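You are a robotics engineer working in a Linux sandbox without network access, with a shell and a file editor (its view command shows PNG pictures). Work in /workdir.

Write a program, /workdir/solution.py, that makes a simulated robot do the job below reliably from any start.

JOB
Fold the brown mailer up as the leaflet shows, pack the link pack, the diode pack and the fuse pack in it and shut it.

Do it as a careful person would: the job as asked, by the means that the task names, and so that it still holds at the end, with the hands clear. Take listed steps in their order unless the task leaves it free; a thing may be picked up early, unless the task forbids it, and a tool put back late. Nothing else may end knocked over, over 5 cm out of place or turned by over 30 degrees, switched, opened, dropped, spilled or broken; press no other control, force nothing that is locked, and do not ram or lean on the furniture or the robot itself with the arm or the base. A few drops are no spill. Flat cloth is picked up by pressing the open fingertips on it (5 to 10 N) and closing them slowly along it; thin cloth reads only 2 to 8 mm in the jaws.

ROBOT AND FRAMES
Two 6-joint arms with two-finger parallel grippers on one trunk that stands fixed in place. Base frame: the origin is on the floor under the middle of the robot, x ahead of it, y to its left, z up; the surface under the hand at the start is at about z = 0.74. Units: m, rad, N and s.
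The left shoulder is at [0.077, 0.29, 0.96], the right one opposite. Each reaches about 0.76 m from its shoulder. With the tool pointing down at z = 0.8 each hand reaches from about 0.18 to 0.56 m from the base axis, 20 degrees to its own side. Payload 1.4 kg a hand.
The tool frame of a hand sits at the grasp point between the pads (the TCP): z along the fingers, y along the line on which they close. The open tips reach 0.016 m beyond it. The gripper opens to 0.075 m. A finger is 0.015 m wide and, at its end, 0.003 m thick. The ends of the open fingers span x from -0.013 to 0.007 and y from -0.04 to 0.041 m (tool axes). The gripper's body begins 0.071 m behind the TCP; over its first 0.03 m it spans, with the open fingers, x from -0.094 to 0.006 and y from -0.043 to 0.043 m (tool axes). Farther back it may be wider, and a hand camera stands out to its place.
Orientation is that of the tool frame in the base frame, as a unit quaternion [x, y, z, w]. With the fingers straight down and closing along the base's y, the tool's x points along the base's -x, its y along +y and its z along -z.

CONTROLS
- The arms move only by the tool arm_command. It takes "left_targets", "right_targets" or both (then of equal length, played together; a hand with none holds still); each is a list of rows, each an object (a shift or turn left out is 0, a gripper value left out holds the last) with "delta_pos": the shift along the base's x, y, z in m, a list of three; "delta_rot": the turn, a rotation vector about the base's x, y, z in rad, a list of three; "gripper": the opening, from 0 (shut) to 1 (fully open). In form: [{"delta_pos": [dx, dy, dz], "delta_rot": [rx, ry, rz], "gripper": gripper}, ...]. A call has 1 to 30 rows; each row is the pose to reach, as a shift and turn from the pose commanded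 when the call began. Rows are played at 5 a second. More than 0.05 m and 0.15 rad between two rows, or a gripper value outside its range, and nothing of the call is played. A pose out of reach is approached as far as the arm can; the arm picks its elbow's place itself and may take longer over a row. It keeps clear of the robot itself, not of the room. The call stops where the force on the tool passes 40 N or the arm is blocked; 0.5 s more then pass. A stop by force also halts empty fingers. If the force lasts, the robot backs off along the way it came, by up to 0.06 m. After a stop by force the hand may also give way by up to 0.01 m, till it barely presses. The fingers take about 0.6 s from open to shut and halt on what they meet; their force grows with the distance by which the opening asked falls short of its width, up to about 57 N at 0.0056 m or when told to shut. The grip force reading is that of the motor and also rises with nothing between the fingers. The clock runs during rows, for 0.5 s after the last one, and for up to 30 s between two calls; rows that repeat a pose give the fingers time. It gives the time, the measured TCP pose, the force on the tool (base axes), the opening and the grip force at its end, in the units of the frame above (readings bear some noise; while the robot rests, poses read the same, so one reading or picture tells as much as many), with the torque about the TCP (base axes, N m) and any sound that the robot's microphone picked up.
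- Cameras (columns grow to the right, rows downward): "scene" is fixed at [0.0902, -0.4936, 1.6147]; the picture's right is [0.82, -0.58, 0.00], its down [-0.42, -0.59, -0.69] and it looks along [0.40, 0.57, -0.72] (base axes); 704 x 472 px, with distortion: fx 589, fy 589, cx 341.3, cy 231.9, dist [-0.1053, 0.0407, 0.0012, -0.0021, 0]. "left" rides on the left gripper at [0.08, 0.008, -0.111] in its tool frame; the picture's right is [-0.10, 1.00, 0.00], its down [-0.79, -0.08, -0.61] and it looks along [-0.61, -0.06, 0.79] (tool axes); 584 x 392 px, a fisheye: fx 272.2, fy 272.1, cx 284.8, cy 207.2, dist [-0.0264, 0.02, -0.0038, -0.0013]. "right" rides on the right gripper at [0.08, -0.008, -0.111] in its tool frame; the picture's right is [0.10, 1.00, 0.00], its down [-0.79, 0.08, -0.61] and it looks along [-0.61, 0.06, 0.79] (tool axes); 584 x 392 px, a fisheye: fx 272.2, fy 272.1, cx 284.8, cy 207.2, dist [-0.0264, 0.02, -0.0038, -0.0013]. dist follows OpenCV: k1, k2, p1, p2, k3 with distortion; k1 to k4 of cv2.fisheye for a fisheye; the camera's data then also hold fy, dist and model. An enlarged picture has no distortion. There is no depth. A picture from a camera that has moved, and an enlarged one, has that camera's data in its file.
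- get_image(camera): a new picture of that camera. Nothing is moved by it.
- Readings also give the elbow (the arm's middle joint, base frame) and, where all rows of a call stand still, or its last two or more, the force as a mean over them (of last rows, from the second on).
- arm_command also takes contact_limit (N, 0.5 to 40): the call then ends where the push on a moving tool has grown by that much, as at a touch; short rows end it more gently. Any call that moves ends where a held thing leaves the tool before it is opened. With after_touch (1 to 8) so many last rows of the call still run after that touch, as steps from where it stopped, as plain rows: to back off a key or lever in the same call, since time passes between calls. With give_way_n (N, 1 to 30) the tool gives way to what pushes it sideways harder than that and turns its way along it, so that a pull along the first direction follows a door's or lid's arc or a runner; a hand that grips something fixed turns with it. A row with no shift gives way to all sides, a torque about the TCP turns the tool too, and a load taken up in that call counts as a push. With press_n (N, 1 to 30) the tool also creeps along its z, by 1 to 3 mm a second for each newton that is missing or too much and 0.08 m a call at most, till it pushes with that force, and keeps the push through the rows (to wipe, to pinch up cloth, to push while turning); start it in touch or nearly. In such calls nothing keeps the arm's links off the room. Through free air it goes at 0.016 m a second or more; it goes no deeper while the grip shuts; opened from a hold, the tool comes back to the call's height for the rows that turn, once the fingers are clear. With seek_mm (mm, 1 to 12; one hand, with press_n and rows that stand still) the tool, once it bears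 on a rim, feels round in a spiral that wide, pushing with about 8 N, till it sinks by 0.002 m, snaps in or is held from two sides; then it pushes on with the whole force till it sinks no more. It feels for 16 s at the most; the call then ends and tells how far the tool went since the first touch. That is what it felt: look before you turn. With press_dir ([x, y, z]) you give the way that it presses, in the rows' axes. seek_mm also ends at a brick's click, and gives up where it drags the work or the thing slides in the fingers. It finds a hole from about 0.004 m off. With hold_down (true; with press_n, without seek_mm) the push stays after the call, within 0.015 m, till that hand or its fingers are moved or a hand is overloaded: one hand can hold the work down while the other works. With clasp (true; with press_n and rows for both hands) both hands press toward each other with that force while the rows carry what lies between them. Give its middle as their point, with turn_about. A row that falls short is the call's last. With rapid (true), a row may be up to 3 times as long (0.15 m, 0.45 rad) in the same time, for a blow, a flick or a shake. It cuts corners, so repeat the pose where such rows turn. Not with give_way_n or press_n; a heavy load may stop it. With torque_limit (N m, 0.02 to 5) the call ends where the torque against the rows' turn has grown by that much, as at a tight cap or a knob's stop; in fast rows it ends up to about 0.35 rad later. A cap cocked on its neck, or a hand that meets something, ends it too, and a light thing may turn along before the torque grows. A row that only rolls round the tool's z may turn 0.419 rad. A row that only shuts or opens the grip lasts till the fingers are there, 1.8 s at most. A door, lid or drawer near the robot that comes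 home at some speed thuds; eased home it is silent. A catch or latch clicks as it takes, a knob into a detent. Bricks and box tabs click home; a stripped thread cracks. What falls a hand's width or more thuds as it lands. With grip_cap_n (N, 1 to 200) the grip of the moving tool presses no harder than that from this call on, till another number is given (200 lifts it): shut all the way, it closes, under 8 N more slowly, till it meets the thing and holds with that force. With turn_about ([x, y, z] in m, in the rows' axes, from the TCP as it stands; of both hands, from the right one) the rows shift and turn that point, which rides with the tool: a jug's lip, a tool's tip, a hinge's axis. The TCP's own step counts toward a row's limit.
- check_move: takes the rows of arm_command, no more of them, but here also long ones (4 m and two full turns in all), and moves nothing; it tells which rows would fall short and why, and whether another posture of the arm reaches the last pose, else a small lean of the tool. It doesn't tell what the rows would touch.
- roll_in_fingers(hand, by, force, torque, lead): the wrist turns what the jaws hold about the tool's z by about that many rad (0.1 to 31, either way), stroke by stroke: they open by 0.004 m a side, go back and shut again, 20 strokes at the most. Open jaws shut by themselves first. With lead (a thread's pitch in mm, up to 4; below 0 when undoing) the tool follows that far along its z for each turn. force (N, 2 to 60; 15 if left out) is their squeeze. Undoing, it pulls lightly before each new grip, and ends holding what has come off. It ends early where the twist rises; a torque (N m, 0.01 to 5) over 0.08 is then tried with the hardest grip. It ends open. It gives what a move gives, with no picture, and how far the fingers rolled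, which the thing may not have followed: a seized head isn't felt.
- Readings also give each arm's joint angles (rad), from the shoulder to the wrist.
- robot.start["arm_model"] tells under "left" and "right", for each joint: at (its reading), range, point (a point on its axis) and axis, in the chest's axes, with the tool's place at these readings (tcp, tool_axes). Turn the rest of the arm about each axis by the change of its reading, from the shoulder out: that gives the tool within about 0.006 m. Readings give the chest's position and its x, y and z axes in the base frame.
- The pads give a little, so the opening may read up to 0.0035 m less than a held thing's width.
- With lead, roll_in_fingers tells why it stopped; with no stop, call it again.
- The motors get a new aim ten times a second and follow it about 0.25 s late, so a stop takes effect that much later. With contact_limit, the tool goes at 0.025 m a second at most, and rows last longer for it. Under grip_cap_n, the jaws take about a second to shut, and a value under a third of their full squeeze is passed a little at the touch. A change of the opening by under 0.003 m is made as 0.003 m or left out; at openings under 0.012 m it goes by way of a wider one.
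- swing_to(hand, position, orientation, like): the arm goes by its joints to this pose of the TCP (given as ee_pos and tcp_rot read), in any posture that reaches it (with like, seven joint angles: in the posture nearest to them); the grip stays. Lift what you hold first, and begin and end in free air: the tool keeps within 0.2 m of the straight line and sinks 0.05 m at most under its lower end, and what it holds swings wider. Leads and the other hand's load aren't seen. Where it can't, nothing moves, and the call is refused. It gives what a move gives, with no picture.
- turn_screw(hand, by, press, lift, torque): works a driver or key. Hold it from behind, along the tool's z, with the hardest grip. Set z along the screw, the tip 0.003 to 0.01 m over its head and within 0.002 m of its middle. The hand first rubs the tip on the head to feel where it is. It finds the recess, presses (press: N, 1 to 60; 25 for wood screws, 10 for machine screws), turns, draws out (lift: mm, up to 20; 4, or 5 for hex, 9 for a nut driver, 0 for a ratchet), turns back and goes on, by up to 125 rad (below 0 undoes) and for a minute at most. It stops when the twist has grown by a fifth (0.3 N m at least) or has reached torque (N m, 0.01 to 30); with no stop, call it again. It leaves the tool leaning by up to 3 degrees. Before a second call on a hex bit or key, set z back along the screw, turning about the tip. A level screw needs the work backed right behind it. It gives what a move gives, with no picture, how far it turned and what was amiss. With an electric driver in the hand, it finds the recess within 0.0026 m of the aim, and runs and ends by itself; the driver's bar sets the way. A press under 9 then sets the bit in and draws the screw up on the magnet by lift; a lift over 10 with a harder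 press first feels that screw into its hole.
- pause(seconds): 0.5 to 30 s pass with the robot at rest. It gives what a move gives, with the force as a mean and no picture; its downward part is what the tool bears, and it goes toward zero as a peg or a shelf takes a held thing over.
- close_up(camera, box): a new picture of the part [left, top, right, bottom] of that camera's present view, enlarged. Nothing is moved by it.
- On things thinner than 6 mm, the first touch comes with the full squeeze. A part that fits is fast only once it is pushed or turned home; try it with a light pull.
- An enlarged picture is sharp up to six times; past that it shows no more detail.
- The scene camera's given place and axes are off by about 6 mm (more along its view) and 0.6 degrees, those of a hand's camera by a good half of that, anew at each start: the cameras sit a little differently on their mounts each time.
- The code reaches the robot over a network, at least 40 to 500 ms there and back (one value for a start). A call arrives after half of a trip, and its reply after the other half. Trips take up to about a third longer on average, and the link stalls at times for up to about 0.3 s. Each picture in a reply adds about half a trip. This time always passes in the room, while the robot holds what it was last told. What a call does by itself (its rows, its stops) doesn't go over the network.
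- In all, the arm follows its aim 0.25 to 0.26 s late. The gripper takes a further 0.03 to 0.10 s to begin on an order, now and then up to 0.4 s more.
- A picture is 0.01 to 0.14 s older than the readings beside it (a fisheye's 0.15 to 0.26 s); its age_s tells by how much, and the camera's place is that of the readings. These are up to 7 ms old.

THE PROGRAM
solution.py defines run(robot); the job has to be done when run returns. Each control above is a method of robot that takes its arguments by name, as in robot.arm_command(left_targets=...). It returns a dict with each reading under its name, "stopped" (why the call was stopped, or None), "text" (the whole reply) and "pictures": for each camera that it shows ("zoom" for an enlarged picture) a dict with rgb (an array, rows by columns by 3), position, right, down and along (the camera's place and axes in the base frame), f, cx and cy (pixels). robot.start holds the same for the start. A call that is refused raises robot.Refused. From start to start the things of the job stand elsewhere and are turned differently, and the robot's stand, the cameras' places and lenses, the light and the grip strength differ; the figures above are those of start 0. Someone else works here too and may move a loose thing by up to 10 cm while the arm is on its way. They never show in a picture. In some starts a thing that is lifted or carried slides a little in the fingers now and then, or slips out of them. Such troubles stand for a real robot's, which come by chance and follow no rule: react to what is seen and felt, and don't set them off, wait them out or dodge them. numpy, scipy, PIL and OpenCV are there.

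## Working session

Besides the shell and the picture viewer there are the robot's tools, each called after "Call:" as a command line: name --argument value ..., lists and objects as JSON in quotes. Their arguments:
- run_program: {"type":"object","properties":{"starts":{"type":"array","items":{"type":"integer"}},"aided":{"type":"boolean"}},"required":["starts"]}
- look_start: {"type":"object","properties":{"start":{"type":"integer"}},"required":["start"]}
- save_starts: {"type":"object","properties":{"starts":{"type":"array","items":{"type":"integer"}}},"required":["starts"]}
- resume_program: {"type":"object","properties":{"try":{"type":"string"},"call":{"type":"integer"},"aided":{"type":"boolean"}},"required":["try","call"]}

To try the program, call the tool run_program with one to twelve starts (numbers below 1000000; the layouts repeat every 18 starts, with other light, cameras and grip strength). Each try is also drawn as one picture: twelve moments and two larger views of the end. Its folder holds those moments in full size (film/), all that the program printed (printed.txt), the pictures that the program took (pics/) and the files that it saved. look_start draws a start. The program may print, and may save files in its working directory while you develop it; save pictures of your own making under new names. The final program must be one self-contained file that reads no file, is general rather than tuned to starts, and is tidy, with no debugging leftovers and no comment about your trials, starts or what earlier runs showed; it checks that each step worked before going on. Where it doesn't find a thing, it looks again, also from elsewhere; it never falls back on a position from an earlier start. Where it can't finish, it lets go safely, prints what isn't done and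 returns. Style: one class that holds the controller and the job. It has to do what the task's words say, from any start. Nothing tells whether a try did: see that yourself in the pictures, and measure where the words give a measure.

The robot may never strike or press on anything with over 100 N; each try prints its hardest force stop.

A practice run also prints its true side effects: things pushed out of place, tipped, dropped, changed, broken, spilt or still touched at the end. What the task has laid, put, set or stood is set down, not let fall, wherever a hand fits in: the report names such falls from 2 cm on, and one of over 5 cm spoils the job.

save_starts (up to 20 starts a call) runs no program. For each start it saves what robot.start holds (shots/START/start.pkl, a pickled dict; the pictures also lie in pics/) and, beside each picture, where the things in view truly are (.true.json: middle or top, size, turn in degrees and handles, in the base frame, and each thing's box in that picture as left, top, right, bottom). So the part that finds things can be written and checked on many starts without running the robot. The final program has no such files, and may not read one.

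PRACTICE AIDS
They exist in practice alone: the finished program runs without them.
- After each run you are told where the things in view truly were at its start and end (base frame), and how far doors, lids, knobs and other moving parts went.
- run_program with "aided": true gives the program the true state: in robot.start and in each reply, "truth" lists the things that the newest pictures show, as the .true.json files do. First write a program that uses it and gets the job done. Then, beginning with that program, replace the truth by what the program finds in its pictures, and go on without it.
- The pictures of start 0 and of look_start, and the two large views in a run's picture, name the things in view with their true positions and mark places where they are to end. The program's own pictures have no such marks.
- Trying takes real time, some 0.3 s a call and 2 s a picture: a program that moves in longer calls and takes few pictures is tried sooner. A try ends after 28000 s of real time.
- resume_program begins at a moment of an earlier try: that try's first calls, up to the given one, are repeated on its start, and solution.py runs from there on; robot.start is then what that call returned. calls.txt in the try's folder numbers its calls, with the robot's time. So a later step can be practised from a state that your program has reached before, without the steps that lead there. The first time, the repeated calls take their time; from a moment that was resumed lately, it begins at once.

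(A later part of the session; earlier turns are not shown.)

View /workdir/pics/m1.png

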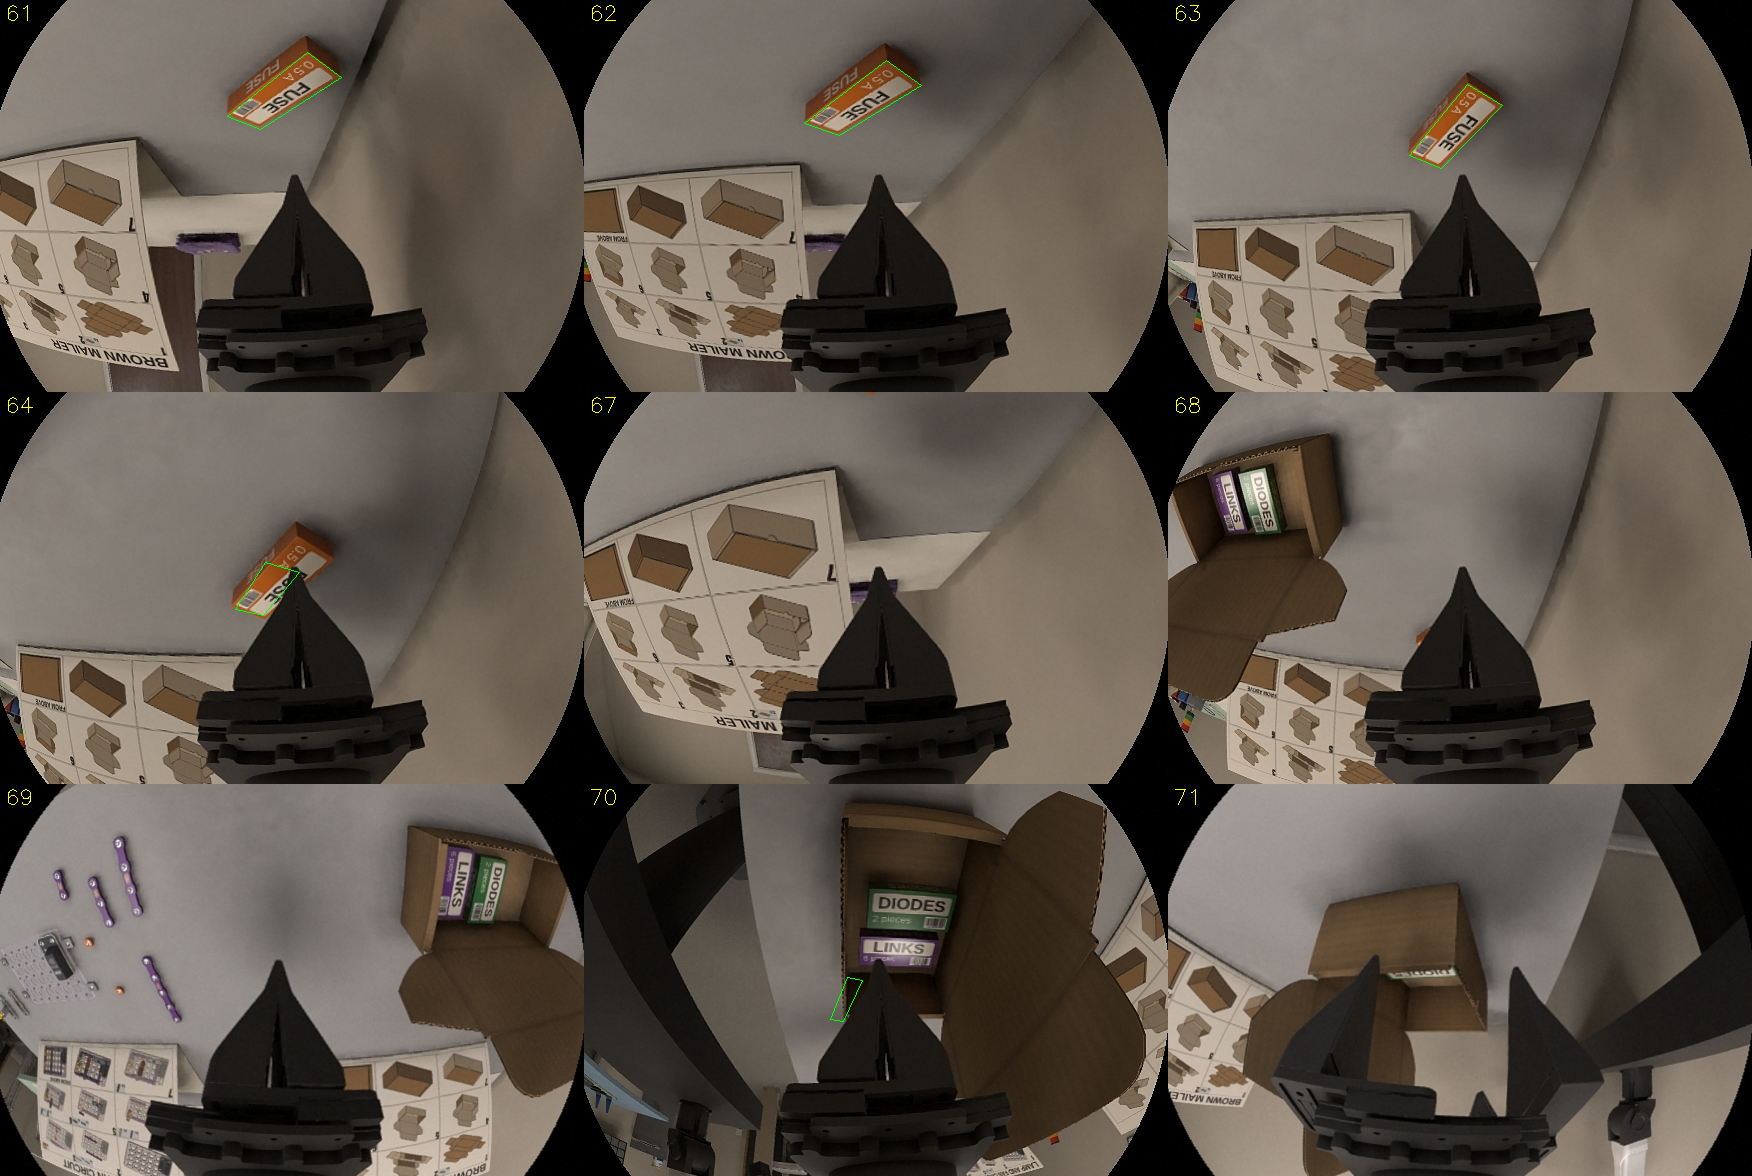

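```bash
cd /workdir; wc -l src/*.py; diff -rq src src_082; cat src/a_geometry.py src/b_vision.py
```

```text
  261 src/a_geometry.py
  375 src/b_vision.py
  157 src/c_poses.py
  177 src/d_control.py
   81 src/e_seeing.py
  203 src/f_packs.py
  569 src/g_fold.py
 1823 total
"""Folds the brown mailer, packs the link, diode and fuse packs in it and shuts it.

Lengths are in metres and angles in degrees, joint angles in radians. The mailer's frame lies on the table under the
middle of its floor, with x toward the lid and y to the left. Hand poses in it are written as for the left hand and
are mirrored for the right one, so y always points to the hand's own side.
"""
import re

import cv2
import numpy as np
from scipy.ndimage import map_coordinates
from scipy.spatial.transform import Rotation

DEG = np.pi / 180
X, Y, Z = np.eye(3)
TABLE = 0.74
LEFT, RIGHT = HANDS = ('left', 'right')
SIGN = {LEFT: 1, RIGHT: -1}
OTHER = {LEFT: RIGHT, RIGHT: LEFT}
MIRROR = np.diag([1., -1, 1, 1])
SHOULDER = {hand: np.array([.06, .3 * k, .96]) for hand, k in SIGN.items()}

# The arms: joint ranges, servo stiffness, friction band, backlash and sag under load, from shoulder to wrist.
HOME = np.array([0, 0, np.pi / 2, np.pi / 2, np.pi / 2, 0])
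LOWEST = np.array([-2.583, -1.5359, .0349, -1.5359, .0349, -2.0595])
HIGHEST = np.array([3.019, 2.0595, 3.0543, 1.5359, 3.1067, 2.0595])
SERVO = np.array([80., 80, 80, 10, 10, 10])
FRICTION = np.array([.006, .028, .015, .014, .015, .014])
BIAS = np.array([0, .004, .002, .001, 0, 0])
BACKLASH = np.array([.0033, .0012, 0, .002, .0014, .0008])
SAG = np.array([0, .0009, .001, .008, .005, 0])
DOWN = np.diag([-1., 1, -1])
TIP = np.array([.001, 0, .016])
WRIST = np.array([-.044, 0, -.1663])
CAMERA = np.array([.09, 0, -.12])
JAWS = .075


def turn(axis, degrees):
    """Rotation matrix about a unit axis."""
    cross = np.array([[0, -axis[2], axis[1]], [axis[2], 0, -axis[0]], [-axis[1], axis[0], 0]])
    return np.eye(3) + np.sin(degrees * DEG) * cross + (1 - np.cos(degrees * DEG)) * cross @ cross


def from_vector(vector):
    return Rotation.from_rotvec(vector).as_matrix()


def to_vector(matrix):
    return Rotation.from_matrix(matrix).as_rotvec()


def unit(vectors):
    return vectors / (np.linalg.norm(vectors, axis=-1, keepdims=True) + 1e-12)


def pose(position, rotation=np.eye(3)):
    T = np.eye(4)
    T[:3, :3], T[:3, 3] = rotation, position
    return T


def on_table(x, y, yaw):
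    return pose([x, y, TABLE], turn(Z, yaw))


def place_of(T):
    """x, y and yaw of a frame that lies on the table."""
    return np.array([T[0, 3], T[1, 3], np.arctan2(T[1, 0], T[0, 0]) / DEG])


def invert(T):
    return pose(-T[:3, :3].T @ T[:3, 3], T[:3, :3].T)


def apply(T, points):
    return np.asarray(points, float) @ T[:3, :3].T + T[:3, 3]


def blend(A, B, share):
    rotation = from_vector(share * to_vector(B[:3, :3] @ A[:3, :3].T)) @ A[:3, :3]
    return pose(A[:3, 3] + share * (B[:3, 3] - A[:3, 3]), rotation)


def steps_between(A, B, step, angle):
    """How many steps of the given length and angle (rad) lead from A to B."""
    return max(np.linalg.norm(B[:3, 3] - A[:3, 3]) / step, np.linalg.norm(to_vector(B[:3, :3] @ A[:3, :3].T)) / angle)


def moved_alike(T, A, B):
    """A pose, shifted and turned as much as it takes to get from A to B."""
    return pose(T[:3, 3] + B[:3, 3] - A[:3, 3], B[:3, :3] @ A[:3, :3].T @ T[:3, :3])


def shifted(T, x=0., y=0., z=0.):
    return pose([x, y, z]) @ T


def backed(T, distance):
    return T @ pose([0, 0, -distance])


def sided(hand, T):
    return T if hand == LEFT else MIRROR @ T @ MIRROR


def forward(hand, joints):
    """Tool pose, points on the joints' axes and those axes, in the base frame."""
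    k = SIGN[hand]
    points = np.array([[.06, 0, -.0409], [.08, 0, 0], [.08, 0, .264], [.325, 0, .324], [.3645, 0, .25],
                       [.325, 0, .2146], [.281, 0, .0837]]) + SHOULDER[hand] * [0, 1, 1]
    axes = np.array([-k * Z, Y, Y, Y, k * X, k * Z])
    rotation = DOWN
    for i in range(6):
        R = turn(axes[i], (joints[i] - HOME[i]) / DEG)
        points[i + 1:] = (points[i + 1:] - points[i]) @ R.T + points[i]
        axes[i + 1:] = axes[i + 1:] @ R.T
        rotation = R @ rotation
    return pose(points[6], rotation), points[:6], axes


def inverse(hand, T):
    """Joint angles for a tool pose, and the margin to their limits (below zero: out of reach)."""
    k = SIGN[hand]
    wrist = apply(T, WRIST) - SHOULDER[hand]
    azimuth = np.arctan2(wrist[1], wrist[0])
    R = turn(Z, -azimuth / DEG) @ T[:3, :3] @ DOWN
    pitch = np.arctan2(R[0, 2], R[2, 2])
    out, up = np.hypot(wrist[0], wrist[1]) + .074 * np.sin(pitch) - .02, wrist[2] + .074 * np.cos(pitch)
    upper, lower = .264, np.hypot(.245, .06)
    stretch = (out ** 2 + up ** 2 - upper ** 2 - lower ** 2) / (2 * upper * lower)
    bend = np.arccos(np.clip(stretch, -1, 1))
    shoulder = np.arctan2(out, up) - np.arctan2(lower * np.sin(bend), upper + lower * np.cos(bend))
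    elbow = bend + np.arctan2(.06, .245)
    joints = np.array([-k * azimuth, shoulder, elbow, pitch - shoulder - elbow + np.pi,
                       np.pi / 2 - k * np.arcsin(np.clip(R[1, 2], -1, 1)), k * np.arctan2(R[1, 0], R[1, 1])])
    return np.clip(joints, LOWEST, HIGHEST), min((joints - LOWEST).min(), (HIGHEST - joints).min(), 1 - stretch)


def nearest_joints(hand, T):
    """Joint angles for a tool pose; where the wrist is at a limit, the tool leans and the fingertips keep their place."""
    joints, margin = inverse(hand, T)
    for _ in range(5 if margin < .05 else 0):
        joints = np.clip(joints, LOWEST + .05, HIGHEST - .05)
        near, points, axes = forward(hand, joints)
        levers = np.cross(axes, apply(near, TIP) - points)[:3]
        joints[:3] += np.linalg.solve(levers @ levers.T + 1e-4 * np.eye(3), levers @ (T - near)[:3] @ np.r_[TIP, 1])
    return joints


def sag(T, points, axes):
    """How far the arm's own weight bends each joint."""
    masses = [(1.2, (points[1] + points[2]) / 2, 2), (1., (points[2] + points[3]) / 2, 3), (.4, points[3], 3),
              (.4, points[4], 4), (.35, points[5], 5), (.5, apply(T, [-.044, 0, -.09]), 6)]
    torque = np.zeros(6)
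    for mass, centre, carriers in masses:
        torque[:carriers] -= 9.81 * mass * np.cross(axes, centre - points)[:carriers, 2]
    return SAG * torque


def off_deck(T, gap):
    """A pose, moved ahead as far as it takes to keep the fingers' roots off the robot's deck."""
    roots = apply(T, [[x, side * (gap / 2 + .026), z] for x in (.007, -.094) for side in (1, -1) for z in (-.052, -.066)])
    return shifted(T, max(0, np.minimum(.1665 - roots[:, 0], .9 - roots[:, 2]).max()))


def finger_tip(side, gap):
    """The tip of one finger in the tool frame."""
    return TIP + side * gap / 2 * Y


def upright(point, yaw=0., lean_x=0., lean_y=0., at=TIP):
    """Tool pose with the tool point `at` on `point` and the fingers leaning toward x and y."""
    R = from_vector(np.array([lean_y, -lean_x, 0]) * DEG) @ turn(Z, yaw) @ DOWN
    return pose(point - R @ at, R)


def astride(point, lean_x, lean_y, at=TIP):
    """Like upright, with the jaws closing square to x."""
    R = turn(X, lean_y) @ turn(Y, -lean_x) @ DOWN
    return pose(point - R @ at, R)


def face_grip(frame, x, y, heading):
    """Tool pose that holds a panel by its faces, with the tips at x, y of the flat blank."""
    along = turn(Z, heading) @ X
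    R = np.c_[np.cross(-Z, along), -Z, along]
    return frame @ pose([x, y, CARD / 2] - R @ TIP, R)


def finger_points(gap, sides=(1, -1)):
    """Points on the fingers' faces in the tool frame."""
    z = np.linspace(.016, -.052, 35)
    levels = [-.052, -.035, -.01, .016]
    back, thick = np.interp(z, levels, [-.085, -.05, -.027, -.005]), np.interp(z, levels, [.026, .018, .007, .003])
    return np.vstack([np.c_[.007 + u * (back - .007), side * (gap / 2 + v * thick), z]
                      for side in sides for u in np.linspace(0, 1, 5) for v in (0, 1)])


def build_panels():
    """The blank's panels: parent, a point on the crease, the crease's direction and the outline."""
    def both(half):
        return half + [(x, -y) for x, y in half[::-1]]

    ear = [(59.5, 100), (119, 100), (117.5, 126), (103, 152.5), (64, 152.5), (59.5, 148)]
    wing = [(123, 92), (223, 92), (204, 147), (168, 147), (145, 131), (130, 115), (124, 100)]
    tuck = [(288.5, 67.5), (285.8, 77.5), (278.5, 84.8), (268.5, 87.5), (230.5, 87.5)]
    panels = {'floor': (None, (0, 0), Z, both([(56.5, 103), (-56.5, 103)])),
              'front': ('floor', (-56.5, 0), Y, both([(-56.5, 100), (-121.5, 100)])),
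              'back': ('floor', (56.5, 0), -Y, both([(121.8, 100), (56.5, 100)])),
              'lid': ('back', (121.8, 0), -Y, both([(230.5, 92), (121.8, 92)])),
              'tuck': ('lid', (230.5, 0), -Y, both(tuck))}
    for hand, k in SIGN.items():
        for name, parent, crease, outline in (
                ('front ear', 'front', 100, [(-x, y) for x, y in ear[::-1]]),
                ('back ear', 'back', 100, ear),
                ('outer', 'floor', 103.2, [(-57.5, 103.2), (57.5, 103.2), (57.5, 168.3), (-57.5, 168.3)]),
                ('top', f'{hand} outer', 168.3, [(-54, 168.3), (54, 168.3), (54, 175), (-54, 175)]),
                ('inner', f'{hand} top', 175, [(-54, 175), (54, 175), (51, 237.5), (-51, 237.5)]),
                ('wing', 'lid', 92, wing)):
            panels[f'{hand} {name}'] = (parent, (0, k * crease), k * X, [(x, k * y) for x, y in outline[::k]])
    return {name: (parent, np.r_[np.array(point) / 1000, CARD / 2], axis, np.array(outline) / 1000)
            for name, (parent, point, axis, outline) in panels.items()}


CARD = .003
PANELS = build_panels()
CREASES = list(PANELS)[1:]


def panel_frames(angles):
    """Where each panel is, in the mailer's frame, with its creases bent by these angles."""
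    frames = {None: np.eye(4)}
    for name, (parent, point, axis, _) in PANELS.items():
        R = turn(axis, angles.get(name, 0))
        frames[name] = frames[parent] @ pose(point - R @ point, R)
    return frames


def panel(name, **angles):
    """Frame of one panel of the left half; angles name its creases without the side."""
    def full(short):
        short = short.replace('_', ' ')
        return short if short in PANELS else f'left {short}'

    return panel_frames({full(crease): angle for crease, angle in angles.items()})[full(name)]


def within(outline, points):
    """Which points lie inside a convex, anticlockwise outline."""
    edges = np.roll(outline, -1, 0) - outline
    normals = np.c_[edges[:, 1], -edges[:, 0]]
    return (points[:, :2] @ normals.T <= (outline * normals).sum(1)).all(1)


def against(T, frame, name, gap=0., sides=(1, -1)):
    """Moves a tool pose along a panel's normal until the fingers just touch its outer face."""
    points = apply(invert(frame) @ T, finger_points(gap, sides))
    return pose(-frame[:3, 2] * points[within(PANELS[name][3], points), 2].max()) @ T


def read_camera(picture):
    """The camera's pose as the robot's readings give it."""
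    axes = Rotation.from_matrix(np.c_[picture['right'], picture['down'], picture['along']])
    return pose(picture['position'], axes.as_matrix())


def project(lens, camera, points):
    """Pixels of base-frame points in a fisheye camera."""
    local = apply(invert(camera), points)
    radius = np.linalg.norm(local[..., :2], axis=-1, keepdims=True) + 1e-12
    angle = np.arctan2(radius, local[..., 2:])
    bent = np.minimum(angle, 1.5)
    bent = angle * (1 + sum(k * bent ** (2 * i + 2) for i, k in enumerate(lens['dist'])))
    return local[..., :2] / radius * bent * [lens['f'], lens['fy']] + [lens['cx'], lens['cy']]


def sample(image, pixels, outside=0.):
    return map_coordinates(image, [pixels[..., 1], pixels[..., 0]], order=1, cval=outside)


def outline_points(outline, spacing=.005):
    """Points along an outline, clear of its corners, with the edge's direction at each."""
    points, directions = [], []
    for a, b in zip(outline, np.roll(outline, -1, 0)):
        length = np.linalg.norm(b - a)
        count = int((length - .006) / spacing)
        for along in .003 + (np.arange(count) + .5) / max(count, 1) * (length - .006):
            points.append([*(a + (b - a) * along / length), 0])
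            directions.append([*((b - a) / length), 0])
    return np.array(points), np.array(directions)


def plain_edges(outline):
    """Outline points of a panel without those at the thumb notch and the locking tabs."""
    points, directions = outline_points(outline)
    keep = np.ones(len(points), bool)
    for x, y, radius in ((.1215, 0, .014), (.0295, .2375, .011)):
        keep &= np.linalg.norm(np.abs(points[:, :2]) - [x, y], axis=1) > radius
    return points[keep], directions[keep]


EDGES = {name: plain_edges(outline) for name, (*_, outline) in PANELS.items()}


def first_hit(frames, eye, points):
    """Distance from the eye, toward each point, to the nearest panel."""
    rays, nearest = unit(points - eye), np.full(len(points), np.inf)
    for name, (*_, outline) in PANELS.items():
        start, along = apply(invert(frames[name]), eye), rays @ frames[name][:3, :3]
        depth = (CARD / 2 - start[2]) / (along[:, 2] + 1e-12)
        hit = (depth > 0) & within(outline, start + along * depth[:, None])
        nearest[hit] = np.minimum(nearest, depth)[hit]
    return nearest


def silhouette(frames, eye):
    """Points on the mailer's silhouette, the outward direction across the view and the panel of each."""
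    points, across, owners = [], [], []
    for index, (name, (local, directions)) in enumerate(EDGES.items()):
        F = frames[name]
        here = apply(F, local + CARD / 2 * Z)
        outward = unit(np.cross(directions @ F[:3, :3].T, here - eye))
        facing = (outward * (np.cross(directions, Z) @ F[:3, :3].T)).sum(1)
        keep, outward = np.abs(facing) > .12, outward * np.sign(facing)[:, None]
        points.append((here + np.outer(np.sign(outward @ F[:3, 2]), CARD / 2 * F[:3, 2]))[keep])
        across.append(outward[keep])
        owners.append(np.full(keep.sum(), index))
    points, across, owners = np.vstack(points), np.vstack(across), np.concatenate(owners)
    free = np.isinf(first_hit(frames, eye, np.vstack([points + d * across for d in (.002, .006)]))).reshape(2, -1)
    return points[free.all(0)], across[free.all(0)], owners[free.all(0)]


def find_edges(view, camera, points, across, reach):
    """Looks across each silhouette point for the step from brown to grey.

    Returns how many pixels out it lies, pixels per metre, whether it was found and whether it could be seen.
    """
    pixels = project(view['lens'], camera, points)
    stride = project(view['lens'], camera, points + .001 * across) - pixels
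    offsets, rows = np.arange(-reach - 2, reach + 2.01, .5), np.arange(len(points))
    line = pixels[:, None] + offsets[:, None] * unit(stride)[:, None]
    brown, hidden = sample(view['brown'], line), sample(view['foreign'], line, 1.) > 0
    before, last, first, after = brown[:, :-7], brown[:, 3:-4], brown[:, 4:-3], brown[:, 7:]
< truncated 11 characters > (last > 0) & (first <= 0) & (before - after > .17) & ~hidden[:, :-7] & ~hidden[:, 7:]
    out = offsets[3:-4] + .5 * last / np.maximum(last - first, 1e-6)
    best, middle = np.where(steps, np.abs(out), np.inf).argmin(1), len(offsets) // 2
    return (np.where(steps, out, reach)[rows, best], 1000 * np.linalg.norm(stride, axis=1), steps.any(1),
            ~hidden[:, middle - 6:middle + 7].any(1))


def carried_by(crease):
    """For each panel, whether bending this crease moves it."""
    def follows(name):
        return name is not None and (name == crease or follows(PANELS[name][0]))

    return np.array([follows(name) for name in PANELS])


CARRIED = {crease: carried_by(crease) for crease in CREASES}

# Layout of the vector that the picture fit estimates: the mailer's place, its creases, and for each arm the errors
# of its joint readings, of its camera's mount and of its stand.
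PLACE, BENDS = slice(0, 3), slice(3, 3 + len(CREASES))
ARM = {LEFT: slice(BENDS.stop, BENDS.stop + 18), RIGHT: slice(BENDS.stop + 18, BENDS.stop + 36)}
UNKNOWNS = BENDS.stop + 36
ARM_SPREAD = np.r_[.012, .012, .012, .04, .04, .04, [.004] * 3, [.005] * 3, .012, .004, .002, .006, .01, .001]


def stand_of(hand, errors):
    """How the whole arm sits off its nominal place."""
    R = from_vector(errors[15:])
    return pose(errors[12:15] + SHOULDER[hand] - R @ SHOULDER[hand], R)


def camera_of(view, state, play=0.):
    """The camera's true pose, with the joints' points and axes."""
    errors = state[ARM[view['hand']]]
    T, points, axes = forward(view['hand'], view['joints'] + errors[:6] + play)
    stand, mount = stand_of(view['hand'], errors), view['mount'] @ pose(errors[6:9], from_vector(errors[9:12]))
    return stand @ T @ mount, apply(stand, points), axes @ stand[:3, :3].T


def edge_terms(view, state, play, reach):
    """One picture's edge errors in pixels and their derivatives by the state and by the joints' play."""
    camera, joints, axes = camera_of(view, state, play)
    base = on_table(*state[PLACE])
    frames = {name: base @ F for name, F in panel_frames(dict(zip(CREASES, state[BENDS]))).items()}
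    points, across, owners = silhouette(frames, camera[:3, 3])
    out, scale, found, seen = find_edges(view, camera, points, across, reach)

    def swing(axis, point):
        return np.cross(points - point, across) @ axis

    slopes = np.zeros((len(points), UNKNOWNS))
    slopes[:, PLACE] = np.c_[across[:, :2], DEG * swing(Z, base[:3, 3])]
    for column, name in enumerate(CREASES, BENDS.start):
        F, (_, point, axis, _) = frames[name], PANELS[name]
        slopes[:, column] = DEG * swing(F[:3, :3] @ axis, apply(F, point)) * CARRIED[name][owners]
    by_joint = -np.array([swing(axis, point) for axis, point in zip(axes, joints)]).T
    slopes[:, ARM[view['hand']]] = np.c_[by_joint, -across @ camera[:3, :3], -swing(camera[:3, :3], camera[:3, 3]),
                                         -across, -swing(np.eye(3), SHOULDER[view['hand']])]
    return out, scale[:, None] * slopes, scale[:, None] * by_joint, found, seen, owners


REACHES = (40, 32, 24, 16, 10, 6, 4, 3, 3)


def fit(views, start, spread, reaches):
    """Fits the state to the pictures, with ever shorter edge searches; spread says how far off start may be.

    Returns the state, its uncertainty, and for each picture and panel how many edge points agree and are in sight.
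    """
    count = len(views)
    start, weight = np.r_[start, np.zeros(6 * count)], np.r_[spread, np.full(6 * count, .0015)] ** -2.
    state = start.copy()
    for reach in reaches:
        terms = [edge_terms(view, state, state[UNKNOWNS + 6 * i:][:6], reach) for i, view in enumerate(views)]
        errors, found = (np.concatenate([term[i] for term in terms]) for i in (0, 3))
        slopes = np.vstack([np.c_[term[1], np.kron(np.eye(count)[i], term[2])] for i, term in enumerate(terms)])
        step = np.zeros(len(state))
        for _ in range(4):
            trust = found / (1 + ((errors - slopes @ step) / (reach / 4)) ** 2) / max(1.5, reach / 2) ** 2
            normal = slopes.T @ (trust[:, None] * slopes) + np.diag(weight)
            step = np.linalg.solve(normal, slopes.T @ (trust * errors) - weight * (state - start))
        state += step
    agree = np.array([np.bincount(owners, hit & seen & (np.abs(out) < 2), len(PANELS))
                      for out, _, _, hit, seen, owners in terms])
    in_sight = np.array([np.bincount(owners, seen, len(PANELS)) for *_, seen, owners in terms])
    return state[:UNKNOWNS], np.sqrt(np.diag(np.linalg.inv(normal)))[:UNKNOWNS], agree, in_sight


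def refit(views, before, expected):
    """The state after a step that was to bend some creases to the expected angles, and the share of edges that agree.

    The fit starts from several outcomes of the step and, while the edges disagree, from ever more distant places.
    """
    spread = np.r_[.015, .015, 4, [8 if crease in ('back', 'lid') else 3 for crease in CREASES],
                   np.full(UNKNOWNS - BENDS.stop, 1e-5)]
    changed = [BENDS.start + CREASES.index(crease) for crease in expected]
    spread[changed], random, best = 10, np.random.default_rng(0), (-np.inf,)
    for attempt in range(60):
        start = (before if attempt < 4 or attempt % 2 else best[2]).copy()
        share = (1, .7, .35, 0)[attempt] if attempt < 4 else random.choice([1, 1, .5, 0], len(changed))
        start[changed] = before[changed] + share * (list(expected.values()) - before[changed])
        if attempt >= 4:
            start[PLACE] += random.normal(size=3) * [.001, .001, .2] * (attempt if attempt % 2 else 12)
            start[BENDS] += random.normal(size=len(CREASES)) * 1.5 * spread[BENDS] * (attempt % 4 == 0)
        state, _, agree, in_sight = fit(views, start, spread, REACHES)
        score = 1.3 * agree.sum() - in_sight.sum() - 6 * (attempt > 0)
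        best = max(best, (score, agree.sum() / max(in_sight.sum(), 60), state), key=lambda result: result[0])
        if best[1] > .9 and (attempt >= 3 or not expected):
            break
    return best[2], best[1]


CELL = .004
GRID = np.stack(np.meshgrid(np.arange(.05, .85, CELL), np.arange(-.55, .65, CELL), indexing='ij'), -1)
BLANK = [outline for *_, outline in PANELS.values()]


def rectangle(x0, x1, y0, y1):
    return np.array([[x0, y0], [x1, y0], [x1, y1], [x0, y1]])


def footprint(size, margin=0.):
    x, y = np.array(size[:2]) / 2 + margin
    return rectangle(-x, x, -y, y)


def placed(outlines, x, y, yaw):
    return [outline @ turn(Z, yaw)[:2, :2].T + [x, y] for outline in outlines]


def drawn(outlines, grid=GRID):
    """The cells of a grid that convex outlines cover."""
    image = np.zeros(grid.shape[:2], np.uint8)
    for outline in outlines:
        cells = (outline - grid[0, 0]) / (grid[1, 1] - grid[0, 0])
        cv2.fillConvexPoly(image, np.round(cells[:, ::-1] * 16).astype(np.int32), 1, shift=4)
    return image.astype(np.float32)


def square_grid(half, cell):
    steps = np.arange(-round(half / cell), round(half / cell) + 1) * cell
    return np.stack(np.meshgrid(steps, steps, indexing='ij'), -1)


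def stamp(outlines, cell=CELL):
    return drawn(outlines, square_grid(np.abs(np.vstack(outlines)).max() + cell, cell))


def grown(mask, distance, cell=CELL):
    size = 2 * round(distance / cell) + 1
    return cv2.dilate(mask.astype(np.float32), cv2.getStructuringElement(cv2.MORPH_ELLIPSE, (size, size)))


def covered(image, shape):
    """For each cell, the sum of the image under a shape laid there."""
    return cv2.filter2D(image.astype(np.float32), -1, shape, borderType=cv2.BORDER_CONSTANT)


def peak(image):
    return np.unravel_index(image.argmax(), image.shape)


def on_grid(image, points):
    """The values of an image over the table at these points."""
    cells = (np.asarray(points)[..., :2] - GRID[0, 0]) / CELL
    return map_coordinates(image, [cells[..., 0], cells[..., 1]], order=0, mode='nearest')


def from_above(view, state, image, grid=GRID, height=0., outside=0.):
    """A picture's values on a level grid over the table."""
    points = np.dstack([grid, np.full(grid.shape[:2], TABLE + height)])
    return sample(image, project(view['lens'], camera_of(view, state)[0], points), outside)


def find_blank(views, state):
    """Rough place of the flat blank: where its outline covers most brown and least else."""
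    votes = sum(from_above(view, state, (1 - view['hidden']) * np.sign(view['brown']))
                for view in views)
    scores = {yaw: covered(votes, stamp(placed(BLANK, 0, 0, yaw))) for yaw in range(-180, 180, 4)}
    yaw = max(scores, key=lambda yaw: scores[yaw].max())
    return (*GRID[peak(scores[yaw])], yaw)


def shadow(eye, pack, height=0.):
    """The outline that a pack covers, seen from the eye, on a level plane."""
    *place, size = pack
    outline, above = placed([footprint(size)], *place)[0], eye[2] - TABLE
    faces = [eye[:2] + (outline - eye[:2]) * (above - height) / (above - z) for z in (0, size[2])]
    return cv2.convexHull(np.vstack(faces).astype(np.float32))[:, 0]


def find_obstacles(views, state, packs):
    """The cells, the blank and the packs aside, whose colour is not that of the table round the blank."""
    blank = grown(drawn(placed(BLANK, *state[PLACE])), .012)
    around, tints, behind = grown(blank, .04) > blank, [], []
    for view in views:
        behind.append(grown(drawn([shadow(camera_of(view, state)[0][:3, 3], pack) for pack in packs]), .008) > 0)
        unseen = behind[-1] | (from_above(view, state, view['hidden'], outside=1.) > 0)
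        tint = np.ma.array([from_above(view, state, channel) for channel in view['tint']], mask=[unseen] * 2)
        tints.append(tint - np.ma.median(tint[:, around], 1)[:, None, None])
    warm, green = np.ma.median(np.ma.array(tints), 0)
    unlike = np.ma.hypot(warm, 1.5 * green).filled(~np.any(behind, 0))
    return (cv2.medianBlur(unlike.astype(np.float32), 3) > .065) & (blank == 0)


# Each pack's size, and two lines that bound its tint (red over blue, green over both, one).
PACKS = {'link pack': ((.085, .040, .017), [(0, -1, -.09), (-.3, 0, .11)]),
         'diode pack': ((.085, .045, .017), [(0, 1, -.1), (-.3, 0, .1)]),
         'fuse pack': ((.082, .032, .017), [(.22, -1, -.113), (.3, 0, -.11)])}


def pack_colour(view, name):
    """How surely each pixel has a pack's colour."""
    margins = [warm * view['tint'][0] + green * view['tint'][1] + one for warm, green, one in PACKS[name][1]]
    return np.clip(.5 + np.minimum(*margins) / .04, 0, 1)


def pack_image(view, state, name, grid, height):
    """On a fine grid: 1 on a pack's colour and on its bright label, 0 elsewhere, a half where the view is hidden."""
    colour, light, hidden = (from_above(view, state, image, grid, height, outside) for image, outside in
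                             ((pack_colour(view, name), 0), (view['light'], 0), (view['hidden'], 1)))
    cell = grid[1, 0, 0] - grid[0, 0, 0]
    table = np.median(light[hidden < 1] if hidden.min() < 1 else 0)
    label = (light > min(1.25 * table, (table + 255) / 2)) * grown(colour, .02, cell)
    filled = cv2.morphologyEx(np.maximum(colour, label).astype(np.float32), cv2.MORPH_CLOSE, np.ones((7, 7)))
    return np.maximum(filled, .5 * hidden)


def ringed(shape, cell):
    """A shape's mean less that of a band round it, as a filter."""
    shape = np.pad(shape, round(.012 / cell))
    band = grown(shape, .012, cell) - grown(shape, .004, cell)
    return shape / shape.sum() - band / band.sum()


def match_pack(views, state, name, near, size):
    """Score, x, y and yaw of the best match of a pack's silhouette about a point."""
    cell, best = .0015, (-np.inf,)
    grid = square_grid(.09, cell) + near
    seen = [(pack_image(view, state, name, grid, size[2] / 2), camera_of(view, state)[0][:3, 3]) for view in views]
    within_reach = np.linalg.norm(grid - near, axis=2) < .03
    for yaw in range(-90, 90, 3):
        score = sum(covered(image, ringed(stamp([shadow(eye, (*near, yaw, size), size[2] / 2) - near], cell), cell))
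                    for image, eye in seen) / len(seen)
        best = max(best, (score[within_reach].max(), *grid[peak(score * within_reach)], yaw))
    return best


def find_pack(views, state, name, allowed=1):
    """x, y, yaw and size, as it lies, of a pack on the allowed cells; None if the pictures don't show it."""
    size, weights, colours = PACKS[name][0], [], []
    for view in views:
        ray = camera_of(view, state)[0][:3, 3] - np.dstack([GRID, np.full(GRID.shape[:2], TABLE)])
        nearness = (unit(ray)[..., 2] > .3) * unit(ray)[..., 2] / (ray ** 2).sum(2)
        weights.append(nearness * cv2.blur(from_above(view, state, 1 - view['hidden']), (21, 21)) ** 4)
        colours.append(from_above(view, state, pack_colour(view, name), height=size[2] / 2))
    weights = np.array(weights)
    votes = (weights * colours).sum(0) / (weights.sum(0) + 1)
    scores = allowed * np.max([covered(votes, ringed(stamp(placed([footprint(size)], 0, 0, yaw)), CELL))
                               for yaw in range(0, 180, 15)], 0)
    matches = []
    for _ in range(3):
        cell = peak(scores)
        nearest = [views[i] for i in np.argsort(-weights[:, cell[0], cell[1]])[:3]
                   if weights[i][cell] >= .4 * weights[:, cell[0], cell[1]].max()]
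        for lying, doubt in ((size, 0), ((size[0], size[2], size[1]), .08)):
            score, *place = match_pack(nearest, state, name, GRID[cell], lying)
            matches.append((score - doubt, *place, lying))
        scores = scores * (np.linalg.norm(GRID - GRID[cell], axis=2) > .06)
    score, *found = max(matches)
    return found if score > .5 else None


def prepare(picture, greys):
    """Each pixel's tint against the grey table, whether it is brown (above zero) and whether a black gripper hides it.

    greys gathers the table's tint in all of that camera's pictures, since the mailer may fill a single one.
    """
    colours = cv2.GaussianBlur(picture['rgb'].astype(np.float32), (0, 0), .7)
    red, green, blue = np.log(colours + 8).transpose(2, 0, 1)
    light, tint = colours.mean(2), np.array([red - blue, green - (red + blue) / 2])
    dark = light < .42 * np.percentile(light, 75)
    greys.append(np.median(tint[:, ~dark & (tint[0] <= np.median(tint[0, ~dark]))], 1))
    tint -= np.percentile(greys, 30, axis=0)[:, None, None]
    black = (light < .27 * np.percentile(light, 75)) & (cv2.blur(tint[0], (3, 3)) < .3) & (np.abs(tint[1]) < .15)
    black = cv2.morphologyEx(black.astype(np.uint8), cv2.MORPH_OPEN, np.ones((4, 4)))
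    orange = (cv2.blur(tint[0], (3, 3)) > .85).astype(np.uint8)
    hidden, foreign = (cv2.dilate(mask, np.ones((7, 7))).astype(np.float32) for mask in (black, black | orange))
    return dict(light=colours.max(2), tint=tint, brown=tint[0] - .2, hidden=hidden, foreign=foreign,
                lens={key: picture[key] for key in ('f', 'fy', 'cx', 'cy', 'dist')})
```

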